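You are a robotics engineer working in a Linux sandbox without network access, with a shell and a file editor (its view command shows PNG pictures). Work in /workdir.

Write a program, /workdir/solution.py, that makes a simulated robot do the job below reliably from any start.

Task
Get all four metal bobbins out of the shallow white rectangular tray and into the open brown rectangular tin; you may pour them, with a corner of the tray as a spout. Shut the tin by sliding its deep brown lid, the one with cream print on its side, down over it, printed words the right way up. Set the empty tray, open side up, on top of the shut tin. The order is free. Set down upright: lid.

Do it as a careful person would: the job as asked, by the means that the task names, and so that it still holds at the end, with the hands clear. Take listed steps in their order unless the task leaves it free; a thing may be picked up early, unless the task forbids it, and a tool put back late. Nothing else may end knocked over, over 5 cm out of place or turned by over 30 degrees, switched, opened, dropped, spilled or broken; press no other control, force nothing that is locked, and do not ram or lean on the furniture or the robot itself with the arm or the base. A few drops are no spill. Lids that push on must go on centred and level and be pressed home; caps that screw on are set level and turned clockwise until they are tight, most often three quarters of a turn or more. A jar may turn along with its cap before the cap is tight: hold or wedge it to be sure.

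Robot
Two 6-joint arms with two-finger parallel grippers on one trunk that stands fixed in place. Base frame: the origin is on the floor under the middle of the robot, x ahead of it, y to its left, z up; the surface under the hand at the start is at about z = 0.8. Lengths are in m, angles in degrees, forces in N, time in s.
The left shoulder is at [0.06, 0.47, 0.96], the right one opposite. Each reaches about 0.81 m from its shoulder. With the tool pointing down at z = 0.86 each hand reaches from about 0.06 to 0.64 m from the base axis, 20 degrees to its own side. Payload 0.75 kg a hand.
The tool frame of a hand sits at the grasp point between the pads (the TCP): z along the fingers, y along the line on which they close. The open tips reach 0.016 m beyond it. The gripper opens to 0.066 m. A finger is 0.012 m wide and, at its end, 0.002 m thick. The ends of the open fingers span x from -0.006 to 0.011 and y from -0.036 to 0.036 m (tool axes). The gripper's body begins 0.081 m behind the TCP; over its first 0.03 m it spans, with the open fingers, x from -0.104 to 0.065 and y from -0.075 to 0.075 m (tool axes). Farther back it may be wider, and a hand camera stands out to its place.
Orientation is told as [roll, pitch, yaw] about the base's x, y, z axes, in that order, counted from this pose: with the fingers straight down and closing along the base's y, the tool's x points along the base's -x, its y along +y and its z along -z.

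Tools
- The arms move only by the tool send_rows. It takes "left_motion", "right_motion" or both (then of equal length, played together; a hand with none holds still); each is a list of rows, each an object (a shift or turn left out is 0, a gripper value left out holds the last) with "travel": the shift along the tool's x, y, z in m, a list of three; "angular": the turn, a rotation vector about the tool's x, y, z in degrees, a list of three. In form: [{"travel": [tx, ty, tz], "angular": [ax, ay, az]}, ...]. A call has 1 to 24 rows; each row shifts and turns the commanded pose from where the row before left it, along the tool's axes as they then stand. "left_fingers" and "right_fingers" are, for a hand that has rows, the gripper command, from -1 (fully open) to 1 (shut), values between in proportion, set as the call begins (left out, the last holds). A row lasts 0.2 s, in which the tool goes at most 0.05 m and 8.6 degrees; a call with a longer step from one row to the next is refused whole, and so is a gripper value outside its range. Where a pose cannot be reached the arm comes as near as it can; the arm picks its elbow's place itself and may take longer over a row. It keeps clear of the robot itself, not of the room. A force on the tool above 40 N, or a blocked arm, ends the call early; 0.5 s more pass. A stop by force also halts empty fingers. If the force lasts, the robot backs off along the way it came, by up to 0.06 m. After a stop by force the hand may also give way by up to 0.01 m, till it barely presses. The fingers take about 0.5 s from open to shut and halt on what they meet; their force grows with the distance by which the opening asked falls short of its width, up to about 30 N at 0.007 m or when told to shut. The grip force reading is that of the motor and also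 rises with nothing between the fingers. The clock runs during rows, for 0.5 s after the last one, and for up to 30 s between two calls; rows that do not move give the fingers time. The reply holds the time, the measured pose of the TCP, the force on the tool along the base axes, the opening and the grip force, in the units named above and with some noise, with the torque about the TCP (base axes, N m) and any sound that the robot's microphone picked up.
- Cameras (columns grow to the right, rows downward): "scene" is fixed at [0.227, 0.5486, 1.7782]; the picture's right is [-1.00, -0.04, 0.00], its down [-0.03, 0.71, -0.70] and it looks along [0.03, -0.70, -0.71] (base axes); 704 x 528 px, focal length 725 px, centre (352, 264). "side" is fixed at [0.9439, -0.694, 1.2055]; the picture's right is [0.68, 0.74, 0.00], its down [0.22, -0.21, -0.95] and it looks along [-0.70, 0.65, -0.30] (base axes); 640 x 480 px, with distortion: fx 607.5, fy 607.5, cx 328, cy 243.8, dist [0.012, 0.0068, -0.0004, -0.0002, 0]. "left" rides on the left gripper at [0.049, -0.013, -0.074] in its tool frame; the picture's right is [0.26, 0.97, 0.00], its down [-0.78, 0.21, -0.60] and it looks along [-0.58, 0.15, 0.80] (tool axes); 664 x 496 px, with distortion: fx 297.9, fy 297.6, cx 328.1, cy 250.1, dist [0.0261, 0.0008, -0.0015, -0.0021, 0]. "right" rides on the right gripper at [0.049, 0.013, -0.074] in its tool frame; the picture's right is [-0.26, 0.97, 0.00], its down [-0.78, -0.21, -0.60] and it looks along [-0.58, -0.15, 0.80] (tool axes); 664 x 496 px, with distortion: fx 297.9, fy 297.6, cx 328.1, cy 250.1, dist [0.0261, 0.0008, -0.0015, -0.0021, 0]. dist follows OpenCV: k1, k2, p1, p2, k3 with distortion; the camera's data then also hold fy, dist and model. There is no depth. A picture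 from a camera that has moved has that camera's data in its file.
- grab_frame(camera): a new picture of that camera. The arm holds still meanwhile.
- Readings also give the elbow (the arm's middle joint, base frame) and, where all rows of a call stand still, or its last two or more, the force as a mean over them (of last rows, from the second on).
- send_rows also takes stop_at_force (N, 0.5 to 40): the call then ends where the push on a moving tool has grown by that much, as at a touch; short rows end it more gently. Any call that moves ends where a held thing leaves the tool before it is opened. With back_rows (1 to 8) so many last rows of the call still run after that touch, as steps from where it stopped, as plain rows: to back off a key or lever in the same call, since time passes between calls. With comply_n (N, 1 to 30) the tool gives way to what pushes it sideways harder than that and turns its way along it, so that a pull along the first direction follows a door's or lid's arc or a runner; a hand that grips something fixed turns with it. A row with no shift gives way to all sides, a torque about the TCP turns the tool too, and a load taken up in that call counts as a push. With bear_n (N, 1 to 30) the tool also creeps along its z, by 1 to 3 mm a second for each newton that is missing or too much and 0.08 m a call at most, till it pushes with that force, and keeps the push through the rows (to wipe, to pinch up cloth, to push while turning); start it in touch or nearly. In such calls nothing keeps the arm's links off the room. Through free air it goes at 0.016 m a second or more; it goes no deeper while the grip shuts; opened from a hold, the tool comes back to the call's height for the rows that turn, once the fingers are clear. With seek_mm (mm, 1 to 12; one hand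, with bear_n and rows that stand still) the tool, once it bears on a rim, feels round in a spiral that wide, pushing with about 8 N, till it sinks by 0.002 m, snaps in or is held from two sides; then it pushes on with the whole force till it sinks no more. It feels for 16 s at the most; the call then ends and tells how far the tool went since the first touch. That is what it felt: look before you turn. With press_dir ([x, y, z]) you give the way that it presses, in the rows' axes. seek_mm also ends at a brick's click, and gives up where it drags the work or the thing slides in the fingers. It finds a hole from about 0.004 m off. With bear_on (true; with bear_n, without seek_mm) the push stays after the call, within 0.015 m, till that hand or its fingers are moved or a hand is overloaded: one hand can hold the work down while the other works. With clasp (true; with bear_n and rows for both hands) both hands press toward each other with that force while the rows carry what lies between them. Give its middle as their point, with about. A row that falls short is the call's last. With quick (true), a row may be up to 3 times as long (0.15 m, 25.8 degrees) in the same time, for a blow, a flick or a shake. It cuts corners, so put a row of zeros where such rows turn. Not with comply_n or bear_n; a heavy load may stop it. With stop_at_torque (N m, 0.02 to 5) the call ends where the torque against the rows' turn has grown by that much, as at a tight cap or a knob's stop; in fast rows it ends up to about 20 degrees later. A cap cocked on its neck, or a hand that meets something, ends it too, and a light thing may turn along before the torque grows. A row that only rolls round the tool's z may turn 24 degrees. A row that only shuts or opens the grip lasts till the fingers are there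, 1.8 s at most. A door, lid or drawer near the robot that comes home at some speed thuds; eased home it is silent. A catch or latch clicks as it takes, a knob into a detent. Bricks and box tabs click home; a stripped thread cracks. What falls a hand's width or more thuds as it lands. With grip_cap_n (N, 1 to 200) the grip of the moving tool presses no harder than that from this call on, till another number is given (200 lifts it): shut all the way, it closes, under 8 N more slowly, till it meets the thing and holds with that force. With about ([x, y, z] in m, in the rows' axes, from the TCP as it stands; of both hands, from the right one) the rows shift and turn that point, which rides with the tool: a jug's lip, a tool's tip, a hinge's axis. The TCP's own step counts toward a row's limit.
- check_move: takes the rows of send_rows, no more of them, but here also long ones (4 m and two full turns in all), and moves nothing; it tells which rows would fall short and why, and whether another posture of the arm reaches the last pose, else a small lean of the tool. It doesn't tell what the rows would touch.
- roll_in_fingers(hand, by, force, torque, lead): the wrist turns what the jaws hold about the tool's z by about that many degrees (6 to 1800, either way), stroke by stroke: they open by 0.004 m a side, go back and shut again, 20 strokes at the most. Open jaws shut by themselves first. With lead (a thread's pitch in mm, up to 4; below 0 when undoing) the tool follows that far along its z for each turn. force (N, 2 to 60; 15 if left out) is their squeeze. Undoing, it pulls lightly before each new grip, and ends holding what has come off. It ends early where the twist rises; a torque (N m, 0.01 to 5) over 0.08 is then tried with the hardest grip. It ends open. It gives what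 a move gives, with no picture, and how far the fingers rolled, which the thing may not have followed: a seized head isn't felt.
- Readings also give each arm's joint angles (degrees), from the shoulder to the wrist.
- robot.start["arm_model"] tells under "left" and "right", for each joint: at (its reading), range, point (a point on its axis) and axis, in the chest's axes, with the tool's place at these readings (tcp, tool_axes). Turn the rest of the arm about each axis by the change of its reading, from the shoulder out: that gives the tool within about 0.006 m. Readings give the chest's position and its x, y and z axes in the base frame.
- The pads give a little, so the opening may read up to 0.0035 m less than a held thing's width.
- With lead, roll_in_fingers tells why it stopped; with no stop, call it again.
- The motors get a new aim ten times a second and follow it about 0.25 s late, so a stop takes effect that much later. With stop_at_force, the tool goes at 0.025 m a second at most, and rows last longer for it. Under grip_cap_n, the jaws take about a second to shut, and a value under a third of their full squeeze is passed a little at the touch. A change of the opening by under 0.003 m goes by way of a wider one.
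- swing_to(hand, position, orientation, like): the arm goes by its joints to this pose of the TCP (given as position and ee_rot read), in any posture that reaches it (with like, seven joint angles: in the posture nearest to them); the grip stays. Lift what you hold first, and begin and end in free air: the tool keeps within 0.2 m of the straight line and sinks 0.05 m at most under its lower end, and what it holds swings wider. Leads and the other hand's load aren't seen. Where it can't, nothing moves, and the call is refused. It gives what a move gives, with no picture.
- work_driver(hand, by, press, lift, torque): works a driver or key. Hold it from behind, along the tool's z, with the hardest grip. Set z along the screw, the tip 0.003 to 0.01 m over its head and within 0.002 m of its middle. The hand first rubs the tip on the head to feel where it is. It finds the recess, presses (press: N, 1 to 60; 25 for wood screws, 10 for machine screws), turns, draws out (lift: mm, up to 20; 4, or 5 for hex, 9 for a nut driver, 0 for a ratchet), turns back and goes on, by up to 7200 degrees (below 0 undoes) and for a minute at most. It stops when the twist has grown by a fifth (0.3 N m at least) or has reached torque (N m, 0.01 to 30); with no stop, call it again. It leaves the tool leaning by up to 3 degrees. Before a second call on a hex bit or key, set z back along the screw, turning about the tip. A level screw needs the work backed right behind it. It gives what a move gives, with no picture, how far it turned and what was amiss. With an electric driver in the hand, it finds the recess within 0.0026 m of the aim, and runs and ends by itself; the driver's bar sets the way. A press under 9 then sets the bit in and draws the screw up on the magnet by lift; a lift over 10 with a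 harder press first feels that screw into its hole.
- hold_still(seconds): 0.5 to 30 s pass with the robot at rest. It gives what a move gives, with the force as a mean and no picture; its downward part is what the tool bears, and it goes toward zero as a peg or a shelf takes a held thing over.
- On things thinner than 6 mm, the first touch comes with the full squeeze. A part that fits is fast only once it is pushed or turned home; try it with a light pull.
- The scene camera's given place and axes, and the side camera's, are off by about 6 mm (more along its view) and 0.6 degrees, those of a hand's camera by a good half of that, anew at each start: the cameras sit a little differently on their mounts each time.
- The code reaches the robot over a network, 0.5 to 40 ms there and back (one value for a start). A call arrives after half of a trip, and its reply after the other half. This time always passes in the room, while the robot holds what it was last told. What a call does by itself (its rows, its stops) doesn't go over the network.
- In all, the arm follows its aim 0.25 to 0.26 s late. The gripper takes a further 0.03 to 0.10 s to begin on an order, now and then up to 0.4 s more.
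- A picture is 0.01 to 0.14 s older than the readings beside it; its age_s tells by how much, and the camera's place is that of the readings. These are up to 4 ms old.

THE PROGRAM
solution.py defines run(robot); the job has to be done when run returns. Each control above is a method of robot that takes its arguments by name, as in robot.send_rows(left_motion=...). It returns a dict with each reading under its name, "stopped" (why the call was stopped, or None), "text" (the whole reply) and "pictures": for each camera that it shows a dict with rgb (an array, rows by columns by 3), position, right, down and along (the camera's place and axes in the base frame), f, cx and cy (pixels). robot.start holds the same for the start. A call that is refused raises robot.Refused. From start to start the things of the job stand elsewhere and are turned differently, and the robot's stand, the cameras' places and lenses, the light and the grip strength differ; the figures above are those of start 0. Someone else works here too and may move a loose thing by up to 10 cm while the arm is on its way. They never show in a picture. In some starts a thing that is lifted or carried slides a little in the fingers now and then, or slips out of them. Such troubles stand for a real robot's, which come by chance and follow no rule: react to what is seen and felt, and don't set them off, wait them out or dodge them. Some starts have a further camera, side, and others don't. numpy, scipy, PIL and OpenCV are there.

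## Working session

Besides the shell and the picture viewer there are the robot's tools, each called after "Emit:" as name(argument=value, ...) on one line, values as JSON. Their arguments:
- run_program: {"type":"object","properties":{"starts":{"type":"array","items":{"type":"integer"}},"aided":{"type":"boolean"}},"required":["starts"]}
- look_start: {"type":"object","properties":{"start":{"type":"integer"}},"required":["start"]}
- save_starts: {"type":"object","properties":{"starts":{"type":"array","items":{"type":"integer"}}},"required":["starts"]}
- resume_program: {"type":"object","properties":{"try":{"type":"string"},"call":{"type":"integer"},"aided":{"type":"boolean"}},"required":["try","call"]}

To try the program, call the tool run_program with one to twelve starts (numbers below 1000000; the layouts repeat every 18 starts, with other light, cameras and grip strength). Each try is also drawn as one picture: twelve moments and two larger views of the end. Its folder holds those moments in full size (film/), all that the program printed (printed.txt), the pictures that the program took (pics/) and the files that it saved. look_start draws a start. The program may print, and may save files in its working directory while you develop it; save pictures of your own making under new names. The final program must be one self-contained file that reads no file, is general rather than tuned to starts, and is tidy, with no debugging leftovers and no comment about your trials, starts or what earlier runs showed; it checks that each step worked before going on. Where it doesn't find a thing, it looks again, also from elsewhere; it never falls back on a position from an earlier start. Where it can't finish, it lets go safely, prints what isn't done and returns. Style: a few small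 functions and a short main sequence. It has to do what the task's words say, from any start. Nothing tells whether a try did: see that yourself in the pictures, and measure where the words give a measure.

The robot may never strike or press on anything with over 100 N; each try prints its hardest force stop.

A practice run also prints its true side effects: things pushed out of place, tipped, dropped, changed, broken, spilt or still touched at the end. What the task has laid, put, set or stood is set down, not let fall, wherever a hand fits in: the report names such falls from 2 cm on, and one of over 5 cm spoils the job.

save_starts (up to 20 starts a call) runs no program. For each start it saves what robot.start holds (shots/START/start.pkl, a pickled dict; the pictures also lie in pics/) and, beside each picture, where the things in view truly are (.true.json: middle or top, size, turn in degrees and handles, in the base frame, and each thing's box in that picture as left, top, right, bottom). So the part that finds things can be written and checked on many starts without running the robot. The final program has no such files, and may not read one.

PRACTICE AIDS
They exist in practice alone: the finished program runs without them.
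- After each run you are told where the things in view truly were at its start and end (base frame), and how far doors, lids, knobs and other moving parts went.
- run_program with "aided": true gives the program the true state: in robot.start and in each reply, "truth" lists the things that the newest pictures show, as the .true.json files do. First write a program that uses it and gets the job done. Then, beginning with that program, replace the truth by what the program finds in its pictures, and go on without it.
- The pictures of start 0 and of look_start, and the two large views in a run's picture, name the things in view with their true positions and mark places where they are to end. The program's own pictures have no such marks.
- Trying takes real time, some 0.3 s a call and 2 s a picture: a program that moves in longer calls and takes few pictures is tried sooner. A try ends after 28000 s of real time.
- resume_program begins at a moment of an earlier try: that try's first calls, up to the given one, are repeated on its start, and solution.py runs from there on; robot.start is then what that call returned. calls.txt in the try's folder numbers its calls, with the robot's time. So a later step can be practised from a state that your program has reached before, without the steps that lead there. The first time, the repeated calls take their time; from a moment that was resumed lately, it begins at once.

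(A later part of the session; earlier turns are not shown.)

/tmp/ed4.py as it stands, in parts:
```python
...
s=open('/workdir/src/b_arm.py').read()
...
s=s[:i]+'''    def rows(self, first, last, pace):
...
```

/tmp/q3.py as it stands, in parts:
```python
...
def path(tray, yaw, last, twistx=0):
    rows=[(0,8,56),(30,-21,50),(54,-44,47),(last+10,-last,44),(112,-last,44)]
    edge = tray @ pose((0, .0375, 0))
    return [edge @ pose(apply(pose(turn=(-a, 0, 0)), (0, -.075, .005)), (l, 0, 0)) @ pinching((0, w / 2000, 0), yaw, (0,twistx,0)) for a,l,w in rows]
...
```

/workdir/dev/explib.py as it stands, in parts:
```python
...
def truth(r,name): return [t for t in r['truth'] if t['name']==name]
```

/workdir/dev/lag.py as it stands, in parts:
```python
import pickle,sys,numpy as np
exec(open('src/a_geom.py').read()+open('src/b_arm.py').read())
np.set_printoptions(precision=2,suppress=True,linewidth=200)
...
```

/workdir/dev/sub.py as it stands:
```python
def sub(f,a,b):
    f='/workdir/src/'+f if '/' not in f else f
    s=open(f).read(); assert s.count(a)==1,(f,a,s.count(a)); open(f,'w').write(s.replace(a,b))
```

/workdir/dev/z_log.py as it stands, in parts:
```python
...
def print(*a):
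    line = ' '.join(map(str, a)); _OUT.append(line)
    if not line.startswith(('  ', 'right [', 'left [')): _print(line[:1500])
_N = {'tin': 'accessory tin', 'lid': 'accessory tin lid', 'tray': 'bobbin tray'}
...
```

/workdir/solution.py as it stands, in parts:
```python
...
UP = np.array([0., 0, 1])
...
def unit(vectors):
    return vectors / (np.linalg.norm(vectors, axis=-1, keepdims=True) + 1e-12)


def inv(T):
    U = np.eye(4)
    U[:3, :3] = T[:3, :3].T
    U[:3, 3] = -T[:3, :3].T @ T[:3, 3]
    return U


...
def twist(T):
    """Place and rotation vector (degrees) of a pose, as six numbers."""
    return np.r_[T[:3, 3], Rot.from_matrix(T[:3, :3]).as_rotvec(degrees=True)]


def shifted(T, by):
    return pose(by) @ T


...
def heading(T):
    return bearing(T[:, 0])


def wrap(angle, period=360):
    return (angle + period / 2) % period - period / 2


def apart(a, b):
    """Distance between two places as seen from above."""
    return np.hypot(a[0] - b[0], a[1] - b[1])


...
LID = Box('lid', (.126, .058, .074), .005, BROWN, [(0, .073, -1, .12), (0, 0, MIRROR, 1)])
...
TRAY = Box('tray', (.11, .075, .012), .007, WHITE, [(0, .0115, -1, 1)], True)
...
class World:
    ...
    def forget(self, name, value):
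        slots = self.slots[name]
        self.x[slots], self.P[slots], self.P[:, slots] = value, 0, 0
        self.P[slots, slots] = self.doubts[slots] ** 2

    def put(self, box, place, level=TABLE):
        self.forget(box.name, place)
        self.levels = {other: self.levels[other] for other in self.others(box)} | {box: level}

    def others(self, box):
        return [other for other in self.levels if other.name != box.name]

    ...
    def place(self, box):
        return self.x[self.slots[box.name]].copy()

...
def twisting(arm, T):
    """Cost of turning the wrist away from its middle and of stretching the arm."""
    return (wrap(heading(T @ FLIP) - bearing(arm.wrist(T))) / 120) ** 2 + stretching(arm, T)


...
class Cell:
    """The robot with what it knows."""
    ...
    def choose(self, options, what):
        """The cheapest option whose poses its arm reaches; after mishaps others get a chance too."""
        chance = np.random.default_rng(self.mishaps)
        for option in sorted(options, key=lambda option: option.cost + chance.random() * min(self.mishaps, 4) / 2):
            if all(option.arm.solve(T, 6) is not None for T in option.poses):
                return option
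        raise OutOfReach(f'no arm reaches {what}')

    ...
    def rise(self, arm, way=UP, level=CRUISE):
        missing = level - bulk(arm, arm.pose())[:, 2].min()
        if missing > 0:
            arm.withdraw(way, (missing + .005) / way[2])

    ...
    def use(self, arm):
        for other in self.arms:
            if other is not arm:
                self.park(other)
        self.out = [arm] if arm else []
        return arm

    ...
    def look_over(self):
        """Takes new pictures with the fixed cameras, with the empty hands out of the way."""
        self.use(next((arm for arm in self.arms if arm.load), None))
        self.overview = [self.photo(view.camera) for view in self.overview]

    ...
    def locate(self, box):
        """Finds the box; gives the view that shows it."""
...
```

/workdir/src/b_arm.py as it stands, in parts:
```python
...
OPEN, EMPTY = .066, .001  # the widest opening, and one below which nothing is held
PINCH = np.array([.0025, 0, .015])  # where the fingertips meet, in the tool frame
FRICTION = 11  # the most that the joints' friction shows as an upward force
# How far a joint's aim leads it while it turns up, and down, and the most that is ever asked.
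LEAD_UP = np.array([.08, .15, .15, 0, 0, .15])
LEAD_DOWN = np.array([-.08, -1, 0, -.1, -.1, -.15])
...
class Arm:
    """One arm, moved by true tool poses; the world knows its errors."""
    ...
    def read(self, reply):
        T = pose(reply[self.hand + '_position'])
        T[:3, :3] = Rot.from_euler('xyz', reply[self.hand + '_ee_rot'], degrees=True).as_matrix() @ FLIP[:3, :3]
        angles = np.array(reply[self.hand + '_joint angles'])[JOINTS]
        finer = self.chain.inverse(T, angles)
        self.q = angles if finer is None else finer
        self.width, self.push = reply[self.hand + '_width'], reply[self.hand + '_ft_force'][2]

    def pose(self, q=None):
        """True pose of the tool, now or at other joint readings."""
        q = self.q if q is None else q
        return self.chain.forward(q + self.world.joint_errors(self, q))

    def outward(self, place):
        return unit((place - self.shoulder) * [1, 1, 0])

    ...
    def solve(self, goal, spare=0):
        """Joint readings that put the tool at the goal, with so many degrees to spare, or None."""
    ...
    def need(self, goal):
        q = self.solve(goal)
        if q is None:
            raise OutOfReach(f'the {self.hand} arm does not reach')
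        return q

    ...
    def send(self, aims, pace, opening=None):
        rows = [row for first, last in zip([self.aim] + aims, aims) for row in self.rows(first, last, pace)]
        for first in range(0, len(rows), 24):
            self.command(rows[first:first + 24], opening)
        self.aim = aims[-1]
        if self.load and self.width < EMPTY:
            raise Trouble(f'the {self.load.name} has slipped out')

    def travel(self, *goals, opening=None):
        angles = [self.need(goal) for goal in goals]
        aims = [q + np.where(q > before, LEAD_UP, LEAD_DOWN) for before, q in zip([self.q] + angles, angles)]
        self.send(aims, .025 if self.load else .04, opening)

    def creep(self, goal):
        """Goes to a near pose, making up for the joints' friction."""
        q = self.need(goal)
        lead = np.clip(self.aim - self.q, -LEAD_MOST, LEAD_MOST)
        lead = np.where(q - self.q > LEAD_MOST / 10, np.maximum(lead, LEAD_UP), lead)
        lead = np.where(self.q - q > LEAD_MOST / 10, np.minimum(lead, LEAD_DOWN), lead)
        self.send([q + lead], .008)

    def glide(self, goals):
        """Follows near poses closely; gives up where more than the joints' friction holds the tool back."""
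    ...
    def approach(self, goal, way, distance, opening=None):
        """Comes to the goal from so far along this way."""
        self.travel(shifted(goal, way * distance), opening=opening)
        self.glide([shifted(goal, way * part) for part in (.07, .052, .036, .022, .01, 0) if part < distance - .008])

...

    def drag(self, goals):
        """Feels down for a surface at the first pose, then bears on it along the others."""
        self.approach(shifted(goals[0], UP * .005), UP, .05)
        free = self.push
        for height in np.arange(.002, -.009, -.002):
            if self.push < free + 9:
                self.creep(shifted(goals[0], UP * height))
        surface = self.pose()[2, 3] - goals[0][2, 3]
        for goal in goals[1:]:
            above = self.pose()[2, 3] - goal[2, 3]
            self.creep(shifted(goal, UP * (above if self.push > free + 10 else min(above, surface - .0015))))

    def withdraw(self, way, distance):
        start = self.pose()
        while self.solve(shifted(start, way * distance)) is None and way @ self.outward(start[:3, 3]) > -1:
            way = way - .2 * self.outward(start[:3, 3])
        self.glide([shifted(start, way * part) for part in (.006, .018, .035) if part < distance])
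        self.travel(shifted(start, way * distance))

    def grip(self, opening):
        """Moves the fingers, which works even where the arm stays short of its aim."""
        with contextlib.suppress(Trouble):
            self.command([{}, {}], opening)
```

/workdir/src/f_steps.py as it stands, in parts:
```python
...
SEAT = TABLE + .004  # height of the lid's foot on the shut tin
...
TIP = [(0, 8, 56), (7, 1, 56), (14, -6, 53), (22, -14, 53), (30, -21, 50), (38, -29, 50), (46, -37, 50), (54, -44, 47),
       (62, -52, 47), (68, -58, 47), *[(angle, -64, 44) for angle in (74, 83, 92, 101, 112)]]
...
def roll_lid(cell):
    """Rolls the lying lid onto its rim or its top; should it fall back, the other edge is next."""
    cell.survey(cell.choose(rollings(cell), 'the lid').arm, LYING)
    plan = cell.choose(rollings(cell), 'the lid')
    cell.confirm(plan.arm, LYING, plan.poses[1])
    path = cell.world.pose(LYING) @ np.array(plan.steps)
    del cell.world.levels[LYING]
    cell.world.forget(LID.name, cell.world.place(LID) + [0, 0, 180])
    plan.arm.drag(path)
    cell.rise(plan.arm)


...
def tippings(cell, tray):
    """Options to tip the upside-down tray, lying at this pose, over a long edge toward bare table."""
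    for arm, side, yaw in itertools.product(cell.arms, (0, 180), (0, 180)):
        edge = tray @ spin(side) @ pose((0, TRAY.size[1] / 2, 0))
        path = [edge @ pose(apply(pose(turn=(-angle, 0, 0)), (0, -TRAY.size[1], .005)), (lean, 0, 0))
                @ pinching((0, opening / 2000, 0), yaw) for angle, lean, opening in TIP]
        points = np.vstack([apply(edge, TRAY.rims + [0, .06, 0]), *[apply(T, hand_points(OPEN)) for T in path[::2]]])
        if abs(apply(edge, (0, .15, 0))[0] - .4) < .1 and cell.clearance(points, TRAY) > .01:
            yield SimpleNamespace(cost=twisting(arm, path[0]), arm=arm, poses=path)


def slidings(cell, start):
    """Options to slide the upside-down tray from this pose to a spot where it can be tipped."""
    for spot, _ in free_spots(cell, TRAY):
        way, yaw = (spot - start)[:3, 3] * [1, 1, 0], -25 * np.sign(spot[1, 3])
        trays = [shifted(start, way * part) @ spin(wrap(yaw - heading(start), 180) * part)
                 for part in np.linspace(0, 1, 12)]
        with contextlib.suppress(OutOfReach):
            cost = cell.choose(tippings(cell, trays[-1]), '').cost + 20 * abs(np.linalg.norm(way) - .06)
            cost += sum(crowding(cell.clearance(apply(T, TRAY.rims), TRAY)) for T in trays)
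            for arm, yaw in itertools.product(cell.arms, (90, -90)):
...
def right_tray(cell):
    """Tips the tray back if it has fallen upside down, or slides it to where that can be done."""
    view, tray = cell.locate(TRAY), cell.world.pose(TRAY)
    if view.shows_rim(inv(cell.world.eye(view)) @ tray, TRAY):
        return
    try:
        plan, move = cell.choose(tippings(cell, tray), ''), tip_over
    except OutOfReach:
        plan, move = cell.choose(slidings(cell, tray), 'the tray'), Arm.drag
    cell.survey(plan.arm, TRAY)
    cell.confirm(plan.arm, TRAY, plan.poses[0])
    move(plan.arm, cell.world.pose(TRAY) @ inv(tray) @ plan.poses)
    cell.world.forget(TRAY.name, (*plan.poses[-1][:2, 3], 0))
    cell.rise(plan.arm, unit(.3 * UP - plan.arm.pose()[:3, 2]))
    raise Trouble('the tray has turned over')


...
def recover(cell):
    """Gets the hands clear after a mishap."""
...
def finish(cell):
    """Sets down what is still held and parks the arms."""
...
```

```bash
cd /workdir; cp -r src src_v9a; cat > /tmp/e.py <<'EOF'
exec(open('/workdir/dev/sub.py').read())
sub('b_arm.py', '''    def travel(self, *goals, opening=None):
        angles = [self.need(goal) for goal in goals]
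        aims = [q + np.where(q > before, LEAD_UP, LEAD_DOWN) for before, q in zip([self.q] + angles, angles)]
        self.send(aims, .025 if self.load else .04, opening)
''', '''    def travel(self, *goals, opening=None, pace=None):
        angles = [self.need(goal) for goal in goals]
        aims = [q + np.where(q > before, LEAD_UP, LEAD_DOWN) for before, q in zip([self.q] + angles, angles)]
        self.send(aims, pace or (.025 if self.load else .04), opening)
''')
sub('b_arm.py', '''    def drag(self, goals):
        """Feels down for a surface at the first pose, then bears on it along the others."""
        self.approach(shifted(goals[0], UP * .005), UP, .05)
        free = self.push
        for height in np.arange(.002, -.009, -.002):
            if self.push < free + 9:
                self.creep(shifted(goals[0], UP * height))
        surface = self.pose()[2, 3] - goals[0][2, 3]
        for goal in goals[1:]:
            above = self.pose()[2, 3] - goal[2, 3]
            self.creep(shifted(goal, UP * (above if self.push > free + 10 else min(above, surface - .0015))))

    def withdraw(self, way, distance):
        start = self.pose()
        while self.solve(shifted(start, way * distance)) is None and way @ self.outward(start[:3, 3]) > -1:
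            way = way - .2 * self.outward(start[:3, 3])
        self.glide([shifted(start, way * part) for part in (.006, .018, .035) if part < distance])
        self.travel(shifted(start, way * distance))
''', '''    def touch(self, goal):
        """Feels down for a surface near a pose; gives how far above it that is, and the push read in free air."""
        self.approach(shifted(goal, UP * .005), UP, .05)
        free = self.push
        for height in np.arange(.002, -.009, -.002):
            if self.push < free + 9:
                self.creep(shifted(goal, UP * height))
        return self.pose()[2, 3] - goal[2, 3], free

    def stroke(self, goals):
        """Touches a surface at the first pose and bears lightly on it along the others."""
        surface, free = self.touch(goals[0])
        for goal in goals[1:]:
            above = self.pose()[2, 3] - goal[2, 3]
            self.creep(shifted(goal, UP * (above if self.push > free + 10 else min(above, surface - .0015))))

    def drag(self, goals, openings):
        """Touches a surface at the first pose and bears firmly on it along the others, with these openings."""
        surface, _ = self.touch(goals[0])
        for goal, opening in zip(goals, openings):
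            self.travel(shifted(goal, UP * (surface - DEPTH)), pace=.008)
            if opening < self.opening:
                self.grip(opening)

    def withdraw(self, way, distance):
        """Draws back along a way, slanting toward the shoulder or just raising it where the arm's reach ends."""
        start = self.pose()
        for slant in np.arange(0, 1.1, .2):
            back = way - slant * self.outward(start[:3, 3])
            goals = [shifted(start, back * part) for part in (.006, .018, .035, distance) if part <= distance]
            if all(self.solve(goal) is not None for goal in goals):
                self.glide(goals[:-1])
                return self.travel(goals[-1])
        return self.send([self.q - [0, 2 + 150 * distance, 0, 0, 0, 0]], .008)
''')
sub('b_arm.py', '''FRICTION = 11 ''', '''DEPTH = .006
FRICTION = 11 ''')
sub('f_steps.py', 'plan.arm.drag(path)', 'plan.arm.stroke(path)')
sub('f_steps.py', '''            yield SimpleNamespace(cost=twisting(arm, path[0]), arm=arm, poses=path)
''', '''            yield SimpleNamespace(cost=twisting(arm, path[0]), arm=arm, poses=path, openings=np.array(TIP)[:, 2] / 1000)
''')
sub('f_steps.py', '''                                      arm=arm, poses=path)


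def tip_over(arm, path):
    """Bears on the upside-down tray and turns it, closing the fingers so that they keep their hold."""
    arm.drag(path[:1])
    surface = arm.pose()[2, 3] - path[0][2, 3]
    for T, (angle, _, opening) in zip(path, TIP):
        arm.creep(shifted(T, UP * (surface - min(.001 + angle / 12000, .004))))
        if opening / 1000 < arm.opening:
            arm.grip(opening / 1000)
''', '''                                      arm=arm, poses=path, openings=[OPEN] * len(path))
''')
sub('f_steps.py', '''        plan, move = cell.choose(tippings(cell, tray), ''), tip_over
    except OutOfReach:
        plan, move = cell.choose(slidings(cell, tray), 'the tray'), Arm.drag
''', '''        plan = cell.choose(tippings(cell, tray), '')
    except OutOfReach:
        plan = cell.choose(slidings(cell, tray), 'the tray')
''')
sub('f_steps.py', '''    move(plan.arm, cell.world.pose(TRAY) @ inv(tray) @ plan.poses)
''', '''    plan.arm.drag(cell.world.pose(TRAY) @ inv(tray) @ plan.poses, plan.openings)
''')
EOF
python3 /tmp/e.py
cat > dev/flip.py <<'EOF'

def _tray():
    t = _ST['spy'].truth.get(_N['tray']); return t and (t['centre'], t['yaw'], t['tilt'])
_K = dict(d=None)
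_travel2 = Arm.travel
def _t2(s, *goals, **k):
    _travel2(s, *goals, **k)
    if _K['d'] is not None and k.get('pace'):
        e = (s.pose()[:3, 3] - goals[-1][:3, 3]) * 1000
        _K['d'].append(f"{180 - _tray()[2] if _K['tip'] else round(_tray()[1])}/{e[2]:.0f}/{s.push:.0f}/{_ST['spy'].last[s.hand + '_finger_force'] if _K['tip'] else np.hypot(*e[:2]):.0f}")
Arm.travel = _t2
_drag = Arm.drag
def _d2(s, goals, openings):
    _K['d'] = []; _K['tip'] = openings[-1] < OPEN
    try: _drag(s, goals, openings)
    finally: print('TIP' if _K['tip'] else f'SLIDE {wrap(heading(goals[-1]) - heading(goals[0])):.0f} {apart(goals[-1][:3, 3], goals[0][:3, 3]):.3f}', s.hand, *_K['d']); _K['d'] = None
Arm.drag = _d2
_right_tray = right_tray
def right_tray(cell):
    try: _right_tray(cell)
    finally: print('TRAY', _ST['spy'].n, _tray())
EOF
cat > dev/res_head.py <<'EOF'

_saved = _pickle.load(open('/workdir/shots/3012/start.pkl', 'rb'))
def _resumed(robot):
    start = dict(_saved); start.update({k: v for k, v in robot.start.items() if k != 'pictures'})
    start['pictures'] = {'scene': _saved['pictures']['scene']}
    robot.start = start
    cell = Cell(robot)
    cell.look_over()
    t = _ST['spy'].truth
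    cell.world.put(LID, np.r_[t[_N['lid']]['centre'][:2], t[_N['lid']]['yaw']], SEAT)
    cell.world.forget('tray', np.r_[t[_N['tray']]['centre'][:2], t[_N['tray']]['yaw']])
    return cell
EOF
cat > dev/exp5.py <<'EOF'

def _exp(robot):
    cell = _resumed(robot)
    for cell.mishaps in range(1, 6):
        try:
            recover(cell); right_tray(cell); break
        except Trouble as e:
            if 'turned over' not in str(e): print(e)
    finish(cell)
_run = _exp
EOF
cat src/[a-y]_*.py dev/z_log.py dev/res_head.py dev/flip.py dev/exp5.py > solution.py; python3 -m py_compile solution.py
```

```text
(no output)
```

Emit:
resume_program(try="047_start167", call=366, aided=true)

```text
start 167: the program ran to its end; ended at 686 s after 176 calls; force stops 0; side effects: bobbin tray tipped; bobbin tray was dropped, not set down; picture: runs/048_start167/film.png
truly, at the start (base frame, m): full bobbin middle [0.363, 0.226, 0.809], turned -90.0 degrees; accessory tin middle [0.365, -0.013, 0.837], turned -28.0 degrees; empty bobbin middle [0.363, 0.176, 0.809], turned -90.0 degrees; empty bobbin middle [0.397, 0.176, 0.809], turned -90.0 degrees; full bobbin middle [0.397, 0.226, 0.809], turned -90.0 degrees; accessory tin lid middle [0.441, -0.279, 0.837], turned -17.0 degrees; bobbin tray middle [0.38, 0.201, 0.806], turned -90.0 degrees; leather tab middle [0.56, 0.206, 0.801], turned -83.0 degrees; leather strap middle [0.575, 0.266, 0.801], turned -95.0 degrees; leather strap middle [0.58, 0.326, 0.801], turned -86.0 degrees
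truly, at the end (base frame, m): 
truly, parts that move: folding knee lever arm turns from 0 (shut) to 80 (open) degrees: -0 at the start, -0 to -0 on the way, -0 at the end; knee lever turns from 0 (shut) to 12 (open) degrees: -0 at the start, -0 to -0 on the way, -0 at the end
TIP left 0/6/-2/0 0/9/-5/0 0/9/-4/0 0/4/-4/0 0/3/-4/0 0/11/1/0 0/14/4/0 0/14/2/0 0/14/3/0 0/13/3/0 0/14/4/0 0/14/4/0 0/14/4/0 0/13/4/0 0/14/5/0
TRAY 44 ([0.345, 0.144, 0.806], 144.0, 180)
TIP left 0/7/-1/0 1/9/-4/0 1/9/-4/0 1/4/-4/0 1/9/-5/0 1/15/3/0 1/16/4/0 1/13/3/0 1/13/3/0 1/13/4/0 1/13/4/0 1/13/3/0 1/13/5/0 1/14/4/0 1/13/4/0
TRAY 85 ([0.346, 0.14, 0.806], 144.0, 179)
SLIDE 12 0.060 left 144/6/-1/2 144/7/-0/6 144/10/-4/7 144/7/-0/6 145/10/-4/6 145/7/-0/7 145/10/-4/6 145/6/-2/5 145/11/-5/7 145/7/-2/6 145/10/-4/7 145/6/-1/6
TRAY 118 ([0.347, 0.146, 0.806], 145.0, 180)
SLIDE 10 0.057 left 145/7/-2/2 145/9/1/4 145/13/-1/5 145/14/0/6 145/15/2/6 145/15/1/5 145/14/0/6 145/15/1/5 145/15/1/5 145/15/0/5 145/15/1/5 145/15/1/6
TRAY 146 ([0.348, 0.146, 0.806], 145.0, 180)
SLIDE 10 0.052 left 145/7/-3/2 145/10/-5/7 145/7/-1/6 145/9/-5/6 145/7/-3/6 145/10/-5/6 145/7/-2/6 145/11/-5/6 145/7/-2/6 145/10/-5/6 145/6/-3/5 145/10/-5/6
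TRAY 175 ([0.35, 0.146, 0.806], 145.0, 180)
real 404 cpu 12 calls 176
```

```bash
cd /workdir; cat > /tmp/e.py <<'EOF'
exec(open('/workdir/dev/sub.py').read())
sub('b_arm.py', '''    def travel(self, *goals, opening=None, pace=None):''', '''    def travel(self, *goals, opening=None):''')
sub('b_arm.py', '''pace or (.025 if self.load else .04)''', '''.025 if self.load else .04''')
sub('b_arm.py', '''DEPTH = .006
''', '')
sub('b_arm.py', '''        """Touches a surface at the first pose and bears firmly on it along the others, with these openings."""
        surface, _ = self.touch(goals[0])
        for goal, opening in zip(goals, openings):
            self.travel(shifted(goal, UP * (surface - DEPTH)), pace=.008)
''', '''        """Touches a surface at the first pose and keeps up that push along the others, with these openings."""
        surface, _ = self.touch(goals[0])
        lead = self.aim - self.q
        for goal, opening in zip(goals, openings):
            self.send([self.need(shifted(goal, UP * surface)) + lead], .008)
''')
EOF
python3 /tmp/e.py
cat > dev/flip.py <<'EOF'

def _tray():
    t = _ST['spy'].truth.get(_N['tray']); return t and (t['centre'], t['yaw'], t['tilt'])
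_K = dict(d=None, on=False)
_touch2 = Arm.touch
def _tc(s, goal):
    r = _touch2(s, goal); _K['on'] = True; _K['lead'] = s.aim - s.q; return r
Arm.touch = _tc
_send2 = Arm.send
def _t2(s, aims, *a, **k):
    _send2(s, aims, *a, **k)
    if _K['d'] is not None and _K['on']:
        e = (s.pose()[:3, 3] - s.pose(aims[-1] - _K['lead'])[:3, 3]) * 1000
        _K['d'].append(f"{180 - _tray()[2] if _K['tip'] else round(_tray()[1])}/{e[2]:.0f}/{s.push:.0f}/{_ST['spy'].last[s.hand + '_finger_force'] if _K['tip'] else np.hypot(*e[:2]):.0f}")
Arm.send = _t2
_drag = Arm.drag
def _d2(s, goals, openings):
    _K['d'] = []; _K['tip'] = openings[-1] < OPEN; _K['on'] = False
    try: _drag(s, goals, openings)
    finally: print('TIP' if _K['tip'] else f'SLIDE {wrap(heading(goals[-1]) - heading(goals[0])):.0f} {apart(goals[-1][:3, 3], goals[0][:3, 3]):.3f}', s.hand, *_K['d']); _K['d'] = None
Arm.drag = _d2
_right_tray = right_tray
def right_tray(cell):
    try: _right_tray(cell)
    finally: print('TRAY', _ST['spy'].n, _tray())
EOF
cat src/[a-y]_*.py dev/z_log.py dev/res_head.py dev/flip.py dev/exp5.py > solution.py; python3 -m py_compile solution.py
```

```text
(no output)
```

Emit:
resume_program(try="047_start167", call=366, aided=true)

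```text
start 167: the program ran to its end; ended at 547 s after 46 calls; force stops 0; side effects: bobbin tray was dropped, not set down; picture: runs/049_start167/film.png
truly, at the start (base frame, m): full bobbin middle [0.363, 0.226, 0.809], turned -90.0 degrees; accessory tin middle [0.365, -0.013, 0.837], turned -28.0 degrees; empty bobbin middle [0.363, 0.176, 0.809], turned -90.0 degrees; empty bobbin middle [0.397, 0.176, 0.809], turned -90.0 degrees; full bobbin middle [0.397, 0.226, 0.809], turned -90.0 degrees; accessory tin lid middle [0.441, -0.279, 0.837], turned -17.0 degrees; bobbin tray middle [0.38, 0.201, 0.806], turned -90.0 degrees; leather tab middle [0.56, 0.206, 0.801], turned -83.0 degrees; leather strap middle [0.575, 0.266, 0.801], turned -95.0 degrees; leather strap middle [0.58, 0.326, 0.801], turned -86.0 degrees
truly, at the end (base frame, m): accessory tin middle [0.361, -0.001, 0.837], turned -28.0 degrees; accessory tin lid middle [0.361, -0.001, 0.842], turned -28.0 degrees; bobbin tray middle [0.369, 0.177, 0.806], turned 146.0 degrees; leather wax tin middle [0.56, -0.5, 0.811], turned -90.0 degrees; leather panel middle [0.57, -0.35, 0.801], turned -87.0 degrees; leather strap middle [0.58, 0.326, 0.801], turned -86.0 degrees; leather strap middle [0.575, 0.266, 0.801], turned -95.0 degrees; sponge middle [0.57, -0.63, 0.816]; leather tab middle [0.56, 0.206, 0.801], turned -83.0 degrees
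truly, parts that move: folding knee lever arm turns from 0 (shut) to 80 (open) degrees: -0 at the start, -0 to -0 on the way, -0 at the end; clutch knob turns from 0 (shut) to 60 (open) degrees: 0 at the start, 0 to 0 on the way, 0 at the end; knee lever turns from 0 (shut) to 12 (open) degrees: -0 at the start, -0 to -0 on the way, -0 at the end
TIP left 0/0/9/0 2/-1/15/7 9/-1/15/8 17/-1/12/12 25/-2/8/9 33/-1/9/6 41/-0/8/6 49/-2/8/7 57/-1/10/7 63/-1/11/7 70/-2/9/5 76/-1/10/4 85/1/12/4 94/2/13/5 175/-4/6/0
TRAY 43 ([0.369, 0.177, 0.806], 146.0, 0)
TRAY 45 ([0.369, 0.177, 0.806], 146.0, 0)
real 157 cpu 2 calls 46
```

Emit:
resume_program(try="047_start165", call=413, aided=true)

```text
start 165: the program ran to its end; ended at 551 s after 3 calls; force stops 1, the hardest at 40 N; side effects: bobbin tray tipped; bobbin tray was dropped, not set down; picture: runs/050_start165/film.png
truly, at the start (base frame, m): full bobbin middle [0.363, 0.26, 0.809], turned -90.0 degrees; accessory tin middle [0.441, 0.055, 0.837], turned 59.0 degrees; empty bobbin middle [0.363, 0.21, 0.809], turned -90.0 degrees; empty bobbin middle [0.397, 0.21, 0.809], turned -90.0 degrees; full bobbin middle [0.397, 0.26, 0.809], turned -90.0 degrees; accessory tin lid middle [0.382, -0.185, 0.837], turned -98.0 degrees; bobbin tray middle [0.38, 0.235, 0.806], turned -90.0 degrees; leather strap middle [0.58, 0.36, 0.801], turned -86.0 degrees; leather strap middle [0.575, 0.3, 0.801], turned -95.0 degrees; leather tab middle [0.56, 0.24, 0.801], turned -83.0 degrees; heavy thread spool middle [0.67, 0.2, 0.822], turned -90.0 degrees
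truly, at the end (base frame, m): 
truly, parts that move: knee lever turns from 0 (shut) to 12 (open) degrees: -0 at the start, -0 to -0 on the way, -0 at the end
Traceback (most recent call last):
  File "solution.py", line 1502, in run
    try: _run(_ST['spy'])
         ~~~~^^^^^^^^^^^^
  File "solution.py", line 1548, in _exp
    cell = _resumed(robot)
  File "solution.py", line 1518, in _resumed
    cell.world.put(LID, np.r_[t[_N['lid']]['centre'][:2], t[_N['lid']]['yaw']], SEAT)
                              ~^^^^^^^^^^^
KeyError: 'accessory tin lid'

real 9 cpu 1 calls 3
```

```bash
cd /workdir; cat > dev/res_head.py <<'EOF'

_saved = _pickle.load(open('/workdir/shots/3012/start.pkl', 'rb'))
def _resumed(robot):
    folder, call = open('/workdir/dev/res_run.txt').read().split()
    start, log = _pickle.load(open(f'/workdir/runs/{folder}/log.pkl', 'rb'))
    entry = [e for e in log if e['n'] > int(call)][0]
    start.update({k: v for k, v in robot.start.items() if k != 'pictures'})
    start['pictures'] = {'scene': _saved['pictures']['scene']}
    robot.start = start
    cell = Cell(robot)
    cell.world.x, cell.world.P = entry['x'], entry['P']
    cell.world.levels = {LID: SEAT}
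    cell.world.forget('tray', cell.world.place(TRAY))
    cell.look_over()
    return cell
EOF
echo 047_start165 413 > dev/res_run.txt
cat src/[a-y]_*.py dev/z_log.py dev/res_head.py dev/flip.py dev/exp5.py > solution.py; python3 -m py_compile solution.py
```

```text
(no output)
```

Emit:
resume_program(try="047_start165", call=413, aided=true)

```text
start 165: the program ran to its end; ended at 761 s after 175 calls; force stops 0; side effects: bobbin tray tipped; bobbin tray was dropped, not set down; picture: runs/051_start165/film.png
truly, at the start (base frame, m): full bobbin middle [0.363, 0.26, 0.809], turned -90.0 degrees; accessory tin middle [0.441, 0.055, 0.837], turned 59.0 degrees; empty bobbin middle [0.363, 0.21, 0.809], turned -90.0 degrees; empty bobbin middle [0.397, 0.21, 0.809], turned -90.0 degrees; full bobbin middle [0.397, 0.26, 0.809], turned -90.0 degrees; accessory tin lid middle [0.382, -0.185, 0.837], turned -98.0 degrees; bobbin tray middle [0.38, 0.235, 0.806], turned -90.0 degrees; leather strap middle [0.58, 0.36, 0.801], turned -86.0 degrees; leather strap middle [0.575, 0.3, 0.801], turned -95.0 degrees; leather tab middle [0.56, 0.24, 0.801], turned -83.0 degrees; heavy thread spool middle [0.67, 0.2, 0.822], turned -90.0 degrees
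truly, at the end (base frame, m): accessory tin middle [0.452, 0.057, 0.837], turned 59.0 degrees; accessory tin lid middle [0.453, 0.057, 0.842], turned -121.0 degrees; bobbin tray middle [0.331, 0.106, 0.806], turned -40.0 degrees; leather wax tin middle [0.56, -0.45, 0.811], turned -90.0 degrees; leather strap middle [0.58, 0.36, 0.801], turned -86.0 degrees; leather panel middle [0.57, -0.3, 0.801], turned -87.0 degrees; sponge middle [0.57, -0.58, 0.816]; leather strap middle [0.575, 0.3, 0.801], turned -95.0 degrees; leather tab middle [0.56, 0.24, 0.801], turned -83.0 degrees
SLIDE 85 0.066 left -110/0/18/2 -110/0/16/5 -109/0/17/8 -108/1/20/9 -107/1/19/10 -106/1/20/10 -105/1/20/11 -104/1/22/11 -104/1/20/12 -104/1/20/11 -104/1/21/12 -104/0/18/12
TRAY 37 ([0.361, 0.162, 0.806], -104.0, 180)
SLIDE 79 0.047 left -103/0/16/1 -103/0/14/7 -100/0/16/7 -96/1/14/8 -93/1/16/9 -89/0/14/9 -86/1/16/8 -83/1/16/8 -80/1/15/7 -77/0/15/7 -76/1/15/9 -73/1/16/8
TRAY 66 ([0.325, 0.18, 0.806], -73.0, 180)
SLIDE 48 0.061 left -72/-0/20/0 -71/0/19/4 -68/0/17/5 -65/0/14/5 -62/0/14/4 -59/0/17/3 -56/1/15/5 -53/1/17/5 -50/0/14/5 -47/1/15/4 -44/1/16/4 -41/0/15/5
TRAY 95 ([0.333, 0.114, 0.806], -41.0, 180)
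TIP left 0/0/19/1 0/-2/20/9 0/-3/16/0 0/-6/11/0 0/-8/4/0 0/-8/4/0 0/-9/4/0 0/-10/4/0 0/-8/4/0 0/-10/4/0 0/-10/6/0 0/-10/5/0 0/-9/5/0 0/-10/5/0 0/-10/6/0
TRAY 133 ([0.333, 0.109, 0.806], -40.0, 180)
TIP left 0/0/16/0 0/-1/14/7 0/-3/13/0 0/-6/9/0 0/-8/1/0 0/-4/4/0 0/-5/4/0 0/-6/3/0 0/-7/4/0 0/-6/4/0 0/-6/4/0 0/-6/5/0 0/-5/6/0 0/-5/5/0 0/-5/4/0
TRAY 174 ([0.331, 0.106, 0.806], -40.0, 180)
real 452 cpu 11 calls 175
```

```bash
cd /workdir; cp src_v9a/* src/; cat > /tmp/e.py <<'EOF'
exec(open('/workdir/dev/sub.py').read())
sub('b_arm.py', '''    def withdraw(self, way, distance):
        start = self.pose()
        while self.solve(shifted(start, way * distance)) is None and way @ self.outward(start[:3, 3]) > -1:
            way = way - .2 * self.outward(start[:3, 3])
        self.glide([shifted(start, way * part) for part in (.006, .018, .035) if part < distance])
        self.travel(shifted(start, way * distance))
''', '''    def withdraw(self, way, distance):
        """Draws back along a way; where the reach ends, on a slant toward the shoulder or by the shoulder alone."""
        start = self.pose()
        for slant in np.arange(0, 1.1, .2):
            back = way - slant * self.outward(start[:3, 3])
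            goals = [shifted(start, back * part) for part in (.006, .018, .035, distance) if part <= distance]
            if all(self.solve(goal) is not None for goal in goals):
                self.glide(goals[:-1])
                self.travel(goals[-1])
                return
        self.send([self.q - [0, 2 + 150 * distance, 0, 0, 0, 0]], .008)
''')
sub('f_steps.py', '''    for T, (angle, _, opening) in zip(path, TIP):
        arm.creep(shifted(T, UP * (surface - min(.001 + angle / 12000, .004))))
''', '''    for T, (angle, _, opening) in zip(path, TIP):
        depth = np.interp(angle, [0, 7, 22], [.001, .002, .007]) - max(arm.push - 15, 0) / 3000 * (angle > 7)
        arm.creep(shifted(T, UP * (surface - depth)))
''')
EOF
python3 /tmp/e.py
cat > dev/flip.py <<'EOF'

def _tray():
    t = _ST['spy'].truth.get(_N['tray']); return t and (t['centre'], t['yaw'], t['tilt'])
_K = dict(d=None)
_creep2 = Arm.creep
def _c2(s, goal):
    _creep2(s, goal)
    if _K['d'] is not None: _K['d'].append(f"{180 - _tray()[2]}/{(s.pose()[2,3]-goal[2,3])*1000:.0f}/{s.push:.0f}/{_ST['spy'].last[s.hand + '_finger_force']:.0f}")
Arm.creep = _c2
_tip_over = tip_over
def tip_over(arm, path):
    _K['d'] = []
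    try: _tip_over(arm, path)
    finally: print('TIP', arm.hand, *_K['d'][-16:]); _K['d'] = None
_right_tray = right_tray
def right_tray(cell):
    try: _right_tray(cell)
    finally: print('TRAY', _ST['spy'].n, _tray())
EOF
sed -i 's/range(1, 6)/range(1, 8)/' dev/exp5.py
cat src/[a-y]_*.py dev/z_log.py dev/res_head.py dev/flip.py dev/exp5.py > solution.py; python3 -m py_compile solution.py
```

```text
(no output)
```

Emit:
resume_program(try="047_start165", call=413, aided=true)

```text
start 165: the program ran to its end; ended at 860 s after 250 calls; force stops 0; side effects: bobbin tray tipped; bobbin tray was dropped, not set down; picture: runs/052_start165/film.png
truly, at the start (base frame, m): full bobbin middle [0.363, 0.26, 0.809], turned -90.0 degrees; accessory tin middle [0.441, 0.055, 0.837], turned 59.0 degrees; empty bobbin middle [0.363, 0.21, 0.809], turned -90.0 degrees; empty bobbin middle [0.397, 0.21, 0.809], turned -90.0 degrees; full bobbin middle [0.397, 0.26, 0.809], turned -90.0 degrees; accessory tin lid middle [0.382, -0.185, 0.837], turned -98.0 degrees; bobbin tray middle [0.38, 0.235, 0.806], turned -90.0 degrees; leather strap middle [0.58, 0.36, 0.801], turned -86.0 degrees; leather strap middle [0.575, 0.3, 0.801], turned -95.0 degrees; leather tab middle [0.56, 0.24, 0.801], turned -83.0 degrees; heavy thread spool middle [0.67, 0.2, 0.822], turned -90.0 degrees
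truly, at the end (base frame, m): accessory tin middle [0.452, 0.057, 0.837], turned 59.0 degrees; accessory tin lid middle [0.453, 0.057, 0.842], turned -121.0 degrees; bobbin tray middle [0.333, 0.137, 0.806], turned -42.0 degrees; leather wax tin middle [0.56, -0.45, 0.811], turned -90.0 degrees; leather strap middle [0.58, 0.36, 0.801], turned -86.0 degrees; leather panel middle [0.57, -0.3, 0.801], turned -87.0 degrees; sponge middle [0.57, -0.58, 0.816]; leather strap middle [0.575, 0.3, 0.801], turned -95.0 degrees; leather tab middle [0.56, 0.24, 0.801], turned -83.0 degrees
TRAY 36 ([0.365, 0.168, 0.806], -94.0, 180)
TRAY 65 ([0.369, 0.182, 0.806], -86.0, 180)
TRAY 98 ([0.324, 0.11, 0.806], -48.0, 180)
TRAY 127 ([0.334, 0.139, 0.806], -41.0, 180)
TIP left 0/5/22/1 0/1/14/0 8/3/-2/3 0/1/-2/0 0/1/-4/0 0/1/-3/0 0/8/3/0 0/5/3/0 0/4/3/0 0/4/3/0 0/4/4/0 0/2/5/0 0/1/4/0 0/4/5/0 0/3/4/0 0/3/5/0
TRAY 165 ([0.336, 0.138, 0.806], -41.0, 180)
TIP left 0/5/22/0 0/1/17/0 0/1/-5/0 0/3/-5/0 0/4/-2/0 0/4/1/0 0/5/3/0 0/4/2/0 0/3/4/0 0/6/4/0 0/3/5/0 0/5/4/0 0/2/5/0 0/3/4/0 0/5/6/0 0/4/5/0
TRAY 207 ([0.334, 0.138, 0.806], -41.0, 180)
TIP left 0/5/16/0 0/1/12/0 0/2/-5/0 0/3/-5/0 0/2/-6/0 0/3/-4/0 0/13/2/0 0/1/3/0 0/5/3/0 0/3/4/0 0/5/4/0 0/5/5/0 0/3/4/0 0/3/5/0 0/4/5/0 0/5/4/0
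TRAY 249 ([0.333, 0.137, 0.806], -42.0, 180)
real 663 cpu 21 calls 250
```

```bash
cd /workdir; echo 047_start167 366 > dev/res_run.txt
```

```text
(no output)
```

Emit:
resume_program(try="047_start167", call=366, aided=true)

```text
start 167: the program ran to its end; ended at 870 s after 294 calls; force stops 0; side effects: bobbin tray tipped; bobbin tray was dropped, not set down; picture: runs/053_start167/film.png
truly, at the start (base frame, m): full bobbin middle [0.363, 0.226, 0.809], turned -90.0 degrees; accessory tin middle [0.365, -0.013, 0.837], turned -28.0 degrees; empty bobbin middle [0.363, 0.176, 0.809], turned -90.0 degrees; empty bobbin middle [0.397, 0.176, 0.809], turned -90.0 degrees; full bobbin middle [0.397, 0.226, 0.809], turned -90.0 degrees; accessory tin lid middle [0.441, -0.279, 0.837], turned -17.0 degrees; bobbin tray middle [0.38, 0.201, 0.806], turned -90.0 degrees; leather tab middle [0.56, 0.206, 0.801], turned -83.0 degrees; leather strap middle [0.575, 0.266, 0.801], turned -95.0 degrees; leather strap middle [0.58, 0.326, 0.801], turned -86.0 degrees
truly, at the end (base frame, m): accessory tin middle [0.361, -0.001, 0.837], turned -28.0 degrees; accessory tin lid middle [0.361, -0.001, 0.842], turned -28.0 degrees; bobbin tray middle [0.35, 0.155, 0.806], turned 147.0 degrees; leather wax tin middle [0.56, -0.5, 0.811], turned -90.0 degrees; leather panel middle [0.57, -0.35, 0.801], turned -87.0 degrees; leather strap middle [0.58, 0.326, 0.801], turned -86.0 degrees; leather strap middle [0.575, 0.266, 0.801], turned -95.0 degrees; sponge middle [0.57, -0.63, 0.816]; leather tab middle [0.56, 0.206, 0.801], turned -83.0 degrees
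truly, parts that move: folding knee lever arm turns from 0 (shut) to 80 (open) degrees: -0 at the start, -0 to -0 on the way, -0 at the end; clutch knob turns from 0 (shut) to 60 (open) degrees: 0 at the start, 0 to 0 on the way, 0 at the end; knee lever turns from 0 (shut) to 12 (open) degrees: -0 at the start, -0 to -0 on the way, -0 at the end
TIP left 0/5/18/0 0/1/12/0 0/6/-4/0 0/1/-4/0 0/9/-7/0 0/6/-1/0 0/7/4/0 0/1/3/0 0/1/2/0 0/2/4/0 0/1/4/0 0/3/4/0 0/1/4/0 0/2/5/0 0/2/5/0 0/0/5/0
TRAY 45 ([0.344, 0.147, 0.806], 144.0, 180)
TIP left 0/6/23/1 0/1/12/0 0/5/-4/0 0/6/-4/0 0/4/-2/0 0/3/-2/0 0/7/4/0 0/2/3/0 0/1/3/0 0/3/4/0 0/1/4/0 0/3/5/0 0/2/5/0 0/3/5/0 0/1/4/0 0/2/4/0
TRAY 87 ([0.344, 0.145, 0.806], 145.0, 180)
TIP left 0/5/23/1 0/1/14/0 0/4/-5/0 0/6/-5/0 0/2/-4/0 0/2/-4/0 0/8/1/0 0/4/4/0 0/3/3/0 0/5/4/0 0/3/4/0 0/3/5/0 0/2/4/0 0/1/5/0 0/1/5/0 0/4/5/0
TRAY 129 ([0.345, 0.149, 0.806], 145.0, 180)
TIP left 0/4/15/0 0/1/9/0 0/6/-4/0 0/6/-4/0 0/2/-3/0 0/1/-5/0 0/7/-1/0 0/8/3/0 0/1/3/0 0/2/3/0 0/3/4/0 0/2/4/0 0/3/4/0 0/2/4/0 0/1/5/0 0/1/4/0
TRAY 168 ([0.347, 0.149, 0.806], 145.0, 180)
TIP left 0/5/20/0 0/1/12/0 0/5/-4/0 0/6/-4/0 0/4/-3/0 0/1/-2/0 0/8/3/0 0/2/4/0 0/2/3/0 0/2/4/0 0/2/5/0 0/2/4/0 0/1/4/0 0/1/4/0 0/1/4/0 0/2/4/0
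TRAY 210 ([0.347, 0.149, 0.806], 146.0, 180)
TIP left 0/3/15/0 0/1/10/0 0/7/-5/0 0/7/-5/0 0/2/-4/0 0/2/-4/0 0/8/1/0 0/3/3/0 0/3/4/0 0/4/3/0 0/3/5/0 0/2/4/0 0/1/3/0 0/4/5/0 0/2/4/0 0/2/4/0
TRAY 251 ([0.349, 0.151, 0.806], 146.0, 180)
TIP left 0/6/22/0 0/1/13/0 0/6/-5/0 0/7/-5/0 0/3/-5/0 0/-1/-5/0 0/6/-1/0 0/8/4/0 0/1/2/0 0/4/4/0 0/4/4/0 0/2/5/0 0/2/4/0 0/1/6/0 0/2/5/0 0/2/5/0
TRAY 293 ([0.35, 0.155, 0.806], 147.0, 180)
real 620 cpu 10 calls 294
```

```bash
cd /workdir; cat > dev/exp6.py <<'EOF'

_TIP0 = list(TIP)
def _variant(cell, targets, wide):
    global TIP
    TIP = [(a, l - (1 if wide else 0), o + (5 if wide else 0)) for a, l, o in _TIP0]
    cell.locate(TRAY); tray = cell.world.pose(TRAY)
    plan = cell.choose(tippings(cell, tray), ''); arm, path = plan.arm, plan.poses
    cell.use(arm)
    arm.drag(path[:1])
    lead = arm.aim - arm.q; surface = arm.pose()[2, 3] - path[0][2, 3]; p0 = arm.push; out = []
    for T, (angle, _, opening) in zip(path[:8], TIP):
        target = np.interp(angle, [0, 7, 14, 22], targets)
        goal = shifted(T, UP * (surface + (p0 - target) / 3000))
        arm.send([arm.need(goal) + lead], .008)
        want = (opening - (wide if wide else 0)) / 1000
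        if want < arm.opening: arm.grip(want)
        e = twist(arm.pose() @ inv(shifted(T, UP * surface)))
        out.append(f"{180 - _tray()[2]}/{(arm.pose()[2, 3] - T[2, 3] - surface) * 1000:.0f}/{arm.push:.0f}/{_ST['spy'].last[arm.hand + '_finger_force']:.0f}")
        if angle > 10 and _tray()[2] > 177: break
    print(targets, wide, f'{p0:.0f}', *out)
    arm.grip(OPEN)
    cell.world.forget(TRAY.name, cell.world.place(TRAY))
    cell.rise(arm, unit(.3 * UP - arm.pose()[:3, 2]))
def _exp(robot):
    cell = _resumed(robot); cell.mishaps = 1
    for _ in range(5):
        cell.locate(TRAY)
        try: cell.choose(tippings(cell, cell.world.pose(TRAY)), ''); break
        except OutOfReach:
            with contextlib.suppress(Trouble): right_tray(cell)
    for wide in (0, 3):
        for targets in ((12, 12, 12, 12), (10, 3, 6, 12), (17, 7, 9, 14), (7, 5, 8, 10)):
            try: recover(cell); _variant(cell, targets, wide)
            except Trouble as e:
                print(e)
                with contextlib.suppress(Trouble): right_tray(cell)
    print(_tray())
_run = _exp
EOF
cat src/[a-y]_*.py dev/z_log.py dev/res_head.py dev/flip.py dev/exp6.py > solution.py; python3 -m py_compile solution.py
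```

```text
(no output)
```

Emit:
resume_program(try="047_start167", call=366, aided=true)

```text
start 167: the program ran to its end; ended at 881 s after 235 calls; force stops 0; side effects: bobbin tray tipped; bobbin tray was dropped, not set down; picture: runs/054_start167/film.png
truly, at the start (base frame, m): full bobbin middle [0.363, 0.226, 0.809], turned -90.0 degrees; accessory tin middle [0.365, -0.013, 0.837], turned -28.0 degrees; empty bobbin middle [0.363, 0.176, 0.809], turned -90.0 degrees; empty bobbin middle [0.397, 0.176, 0.809], turned -90.0 degrees; full bobbin middle [0.397, 0.226, 0.809], turned -90.0 degrees; accessory tin lid middle [0.441, -0.279, 0.837], turned -17.0 degrees; bobbin tray middle [0.38, 0.201, 0.806], turned -90.0 degrees; leather tab middle [0.56, 0.206, 0.801], turned -83.0 degrees; leather strap middle [0.575, 0.266, 0.801], turned -95.0 degrees; leather strap middle [0.58, 0.326, 0.801], turned -86.0 degrees
truly, at the end (base frame, m): accessory tin middle [0.361, -0.001, 0.837], turned -28.0 degrees; accessory tin lid middle [0.361, -0.001, 0.842], turned -28.0 degrees; bobbin tray middle [0.393, 0.183, 0.806], turned 157.0 degrees; leather tab middle [0.56, 0.206, 0.801], turned -83.0 degrees; leather strap middle [0.575, 0.266, 0.801], turned -95.0 degrees; leather strap middle [0.58, 0.326, 0.801], turned -86.0 degrees; heavy thread spool middle [0.67, 0.166, 0.822], turned -90.0 degrees; repair ticket middle [0.734, 0.415, 0.801]; leather wax tin middle [0.56, -0.5, 0.811], turned -90.0 degrees; leather panel middle [0.57, -0.35, 0.801], turned -87.0 degrees; sewing machine cord middle [0.817, 0.252, 0.812]; sponge middle [0.57, -0.63, 0.816]
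(12, 12, 12, 12) 0 15 0/0/12/12 6/-0/15/11 13/0/13/11 21/-1/12/10 29/-1/10/8 37/-1/7/4 45/-1/8/4 52/-2/7/7
(10, 3, 6, 12) 0 22 0/-0/16/11 7/-1/16/13 14/-1/17/20 22/-2/19/20 30/-3/16/20 38/-2/13/13 46/-3/11/11 55/-2/12/9
(17, 7, 9, 14) 0 16 0/0/14/12 7/-1/10/12 14/-1/11/12 22/-1/13/12 30/-1/9/10 38/-0/6/3 46/-0/6/2 54/-2/6/5
(7, 5, 8, 10) 0 19 0/0/12/12 6/-1/16/12 13/-1/14/20 21/-2/14/19 29/-2/11/13 38/-1/10/7 46/-1/10/5 54/-2/9/6
(12, 12, 12, 12) 3 18 0/0/13/12 7/-0/16/12 14/-0/13/17 22/-0/15/16 30/-1/10/11 38/0/9/7 46/-0/9/7 54/-1/8/6
(10, 3, 6, 12) 3 20 0/0/14/12 7/-1/13/12 14/-0/11/13 22/-1/16/12 30/-1/14/18 38/-1/10/9 46/-1/10/8 54/-2/10/10
(17, 7, 9, 14) 3 17 0/0/16/14 7/-0/16/14 15/0/15/15 23/-1/17/16 30/-1/12/14 38/-0/11/8 47/-1/11/8 54/-1/10/8
(7, 5, 8, 10) 3 17 0/0/12/12 6/-1/15/12 14/-1/15/20 21/-1/15/20 30/-2/14/14 38/-1/10/8 46/-1/10/8 54/-2/11/9
([0.393, 0.183, 0.806], 157.0, 180)
real 1049 cpu 5 calls 235
```

```bash
cd /workdir; echo 047_start165 413 > dev/res_run.txt; sed -i 's/for targets in .*/for targets in ((12, 12, 12, 12), (10, 3, 6, 12), (0, -8, 0, 8)):/; s/for _ in range(5):/for _ in range(7):/' dev/exp6.py
cat src/[a-y]_*.py dev/z_log.py dev/res_head.py dev/flip.py dev/exp6.py > solution.py; python3 -m py_compile solution.py
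```

```text
(no output)
```

Emit:
resume_program(try="047_start165", call=413, aided=true)

```text
start 165: the program ran to its end; ended at 908 s after 278 calls; force stops 0; side effects: bobbin tray tipped; bobbin tray was dropped, not set down; picture: runs/055_start165/film.png
truly, at the start (base frame, m): full bobbin middle [0.363, 0.26, 0.809], turned -90.0 degrees; accessory tin middle [0.441, 0.055, 0.837], turned 59.0 degrees; empty bobbin middle [0.363, 0.21, 0.809], turned -90.0 degrees; empty bobbin middle [0.397, 0.21, 0.809], turned -90.0 degrees; full bobbin middle [0.397, 0.26, 0.809], turned -90.0 degrees; accessory tin lid middle [0.382, -0.185, 0.837], turned -98.0 degrees; bobbin tray middle [0.38, 0.235, 0.806], turned -90.0 degrees; leather strap middle [0.58, 0.36, 0.801], turned -86.0 degrees; leather strap middle [0.575, 0.3, 0.801], turned -95.0 degrees; leather tab middle [0.56, 0.24, 0.801], turned -83.0 degrees; heavy thread spool middle [0.67, 0.2, 0.822], turned -90.0 degrees
truly, at the end (base frame, m): accessory tin middle [0.452, 0.057, 0.837], turned 59.0 degrees; accessory tin lid middle [0.453, 0.057, 0.842], turned -121.0 degrees; bobbin tray middle [0.364, 0.165, 0.806], turned -37.0 degrees; leather tab middle [0.56, 0.24, 0.801], turned -83.0 degrees; leather strap middle [0.575, 0.3, 0.801], turned -95.0 degrees; leather strap middle [0.58, 0.36, 0.801], turned -86.0 degrees; heavy thread spool middle [0.67, 0.2, 0.822], turned -90.0 degrees; leather wax tin middle [0.56, -0.45, 0.811], turned -90.0 degrees; leather panel middle [0.57, -0.3, 0.801], turned -87.0 degrees; sponge middle [0.57, -0.58, 0.816]
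TRAY 38 ([0.361, 0.166, 0.806], -99.0, 180)
TRAY 68 ([0.38, 0.203, 0.806], -79.0, 180)
TRAY 98 ([0.375, 0.207, 0.806], -76.0, 180)
TRAY 128 ([0.333, 0.152, 0.806], -40.0, 180)
(12, 12, 12, 12) 0 20 0/1/13/9 0/-1/16/7 0/-3/12/0
(10, 3, 6, 12) 0 18 0/0/19/13 4/-1/14/12 12/-1/12/17 20/-1/16/16 28/-0/11/8 36/-0/11/8 44/0/11/8 52/-0/11/10
(0, -8, 0, 8) 0 22 0/1/12/13 6/-0/10/13 14/0/11/17 21/-1/13/16 29/-1/9/13 37/0/10/7 45/0/7/7 53/-0/10/10
(12, 12, 12, 12) 3 16 0/0/10/14 7/-0/14/14 14/1/10/6 0/-2/4/0
(10, 3, 6, 12) 3 17 0/0/13/14 7/0/14/15 14/1/13/8 0/-4/6/0
(0, -8, 0, 8) 3 21 0/0/12/12 6/-0/12/12 14/1/14/6 0/-4/9/0
([0.364, 0.165, 0.806], -37.0, 180)
real 774 cpu 14 calls 278
```

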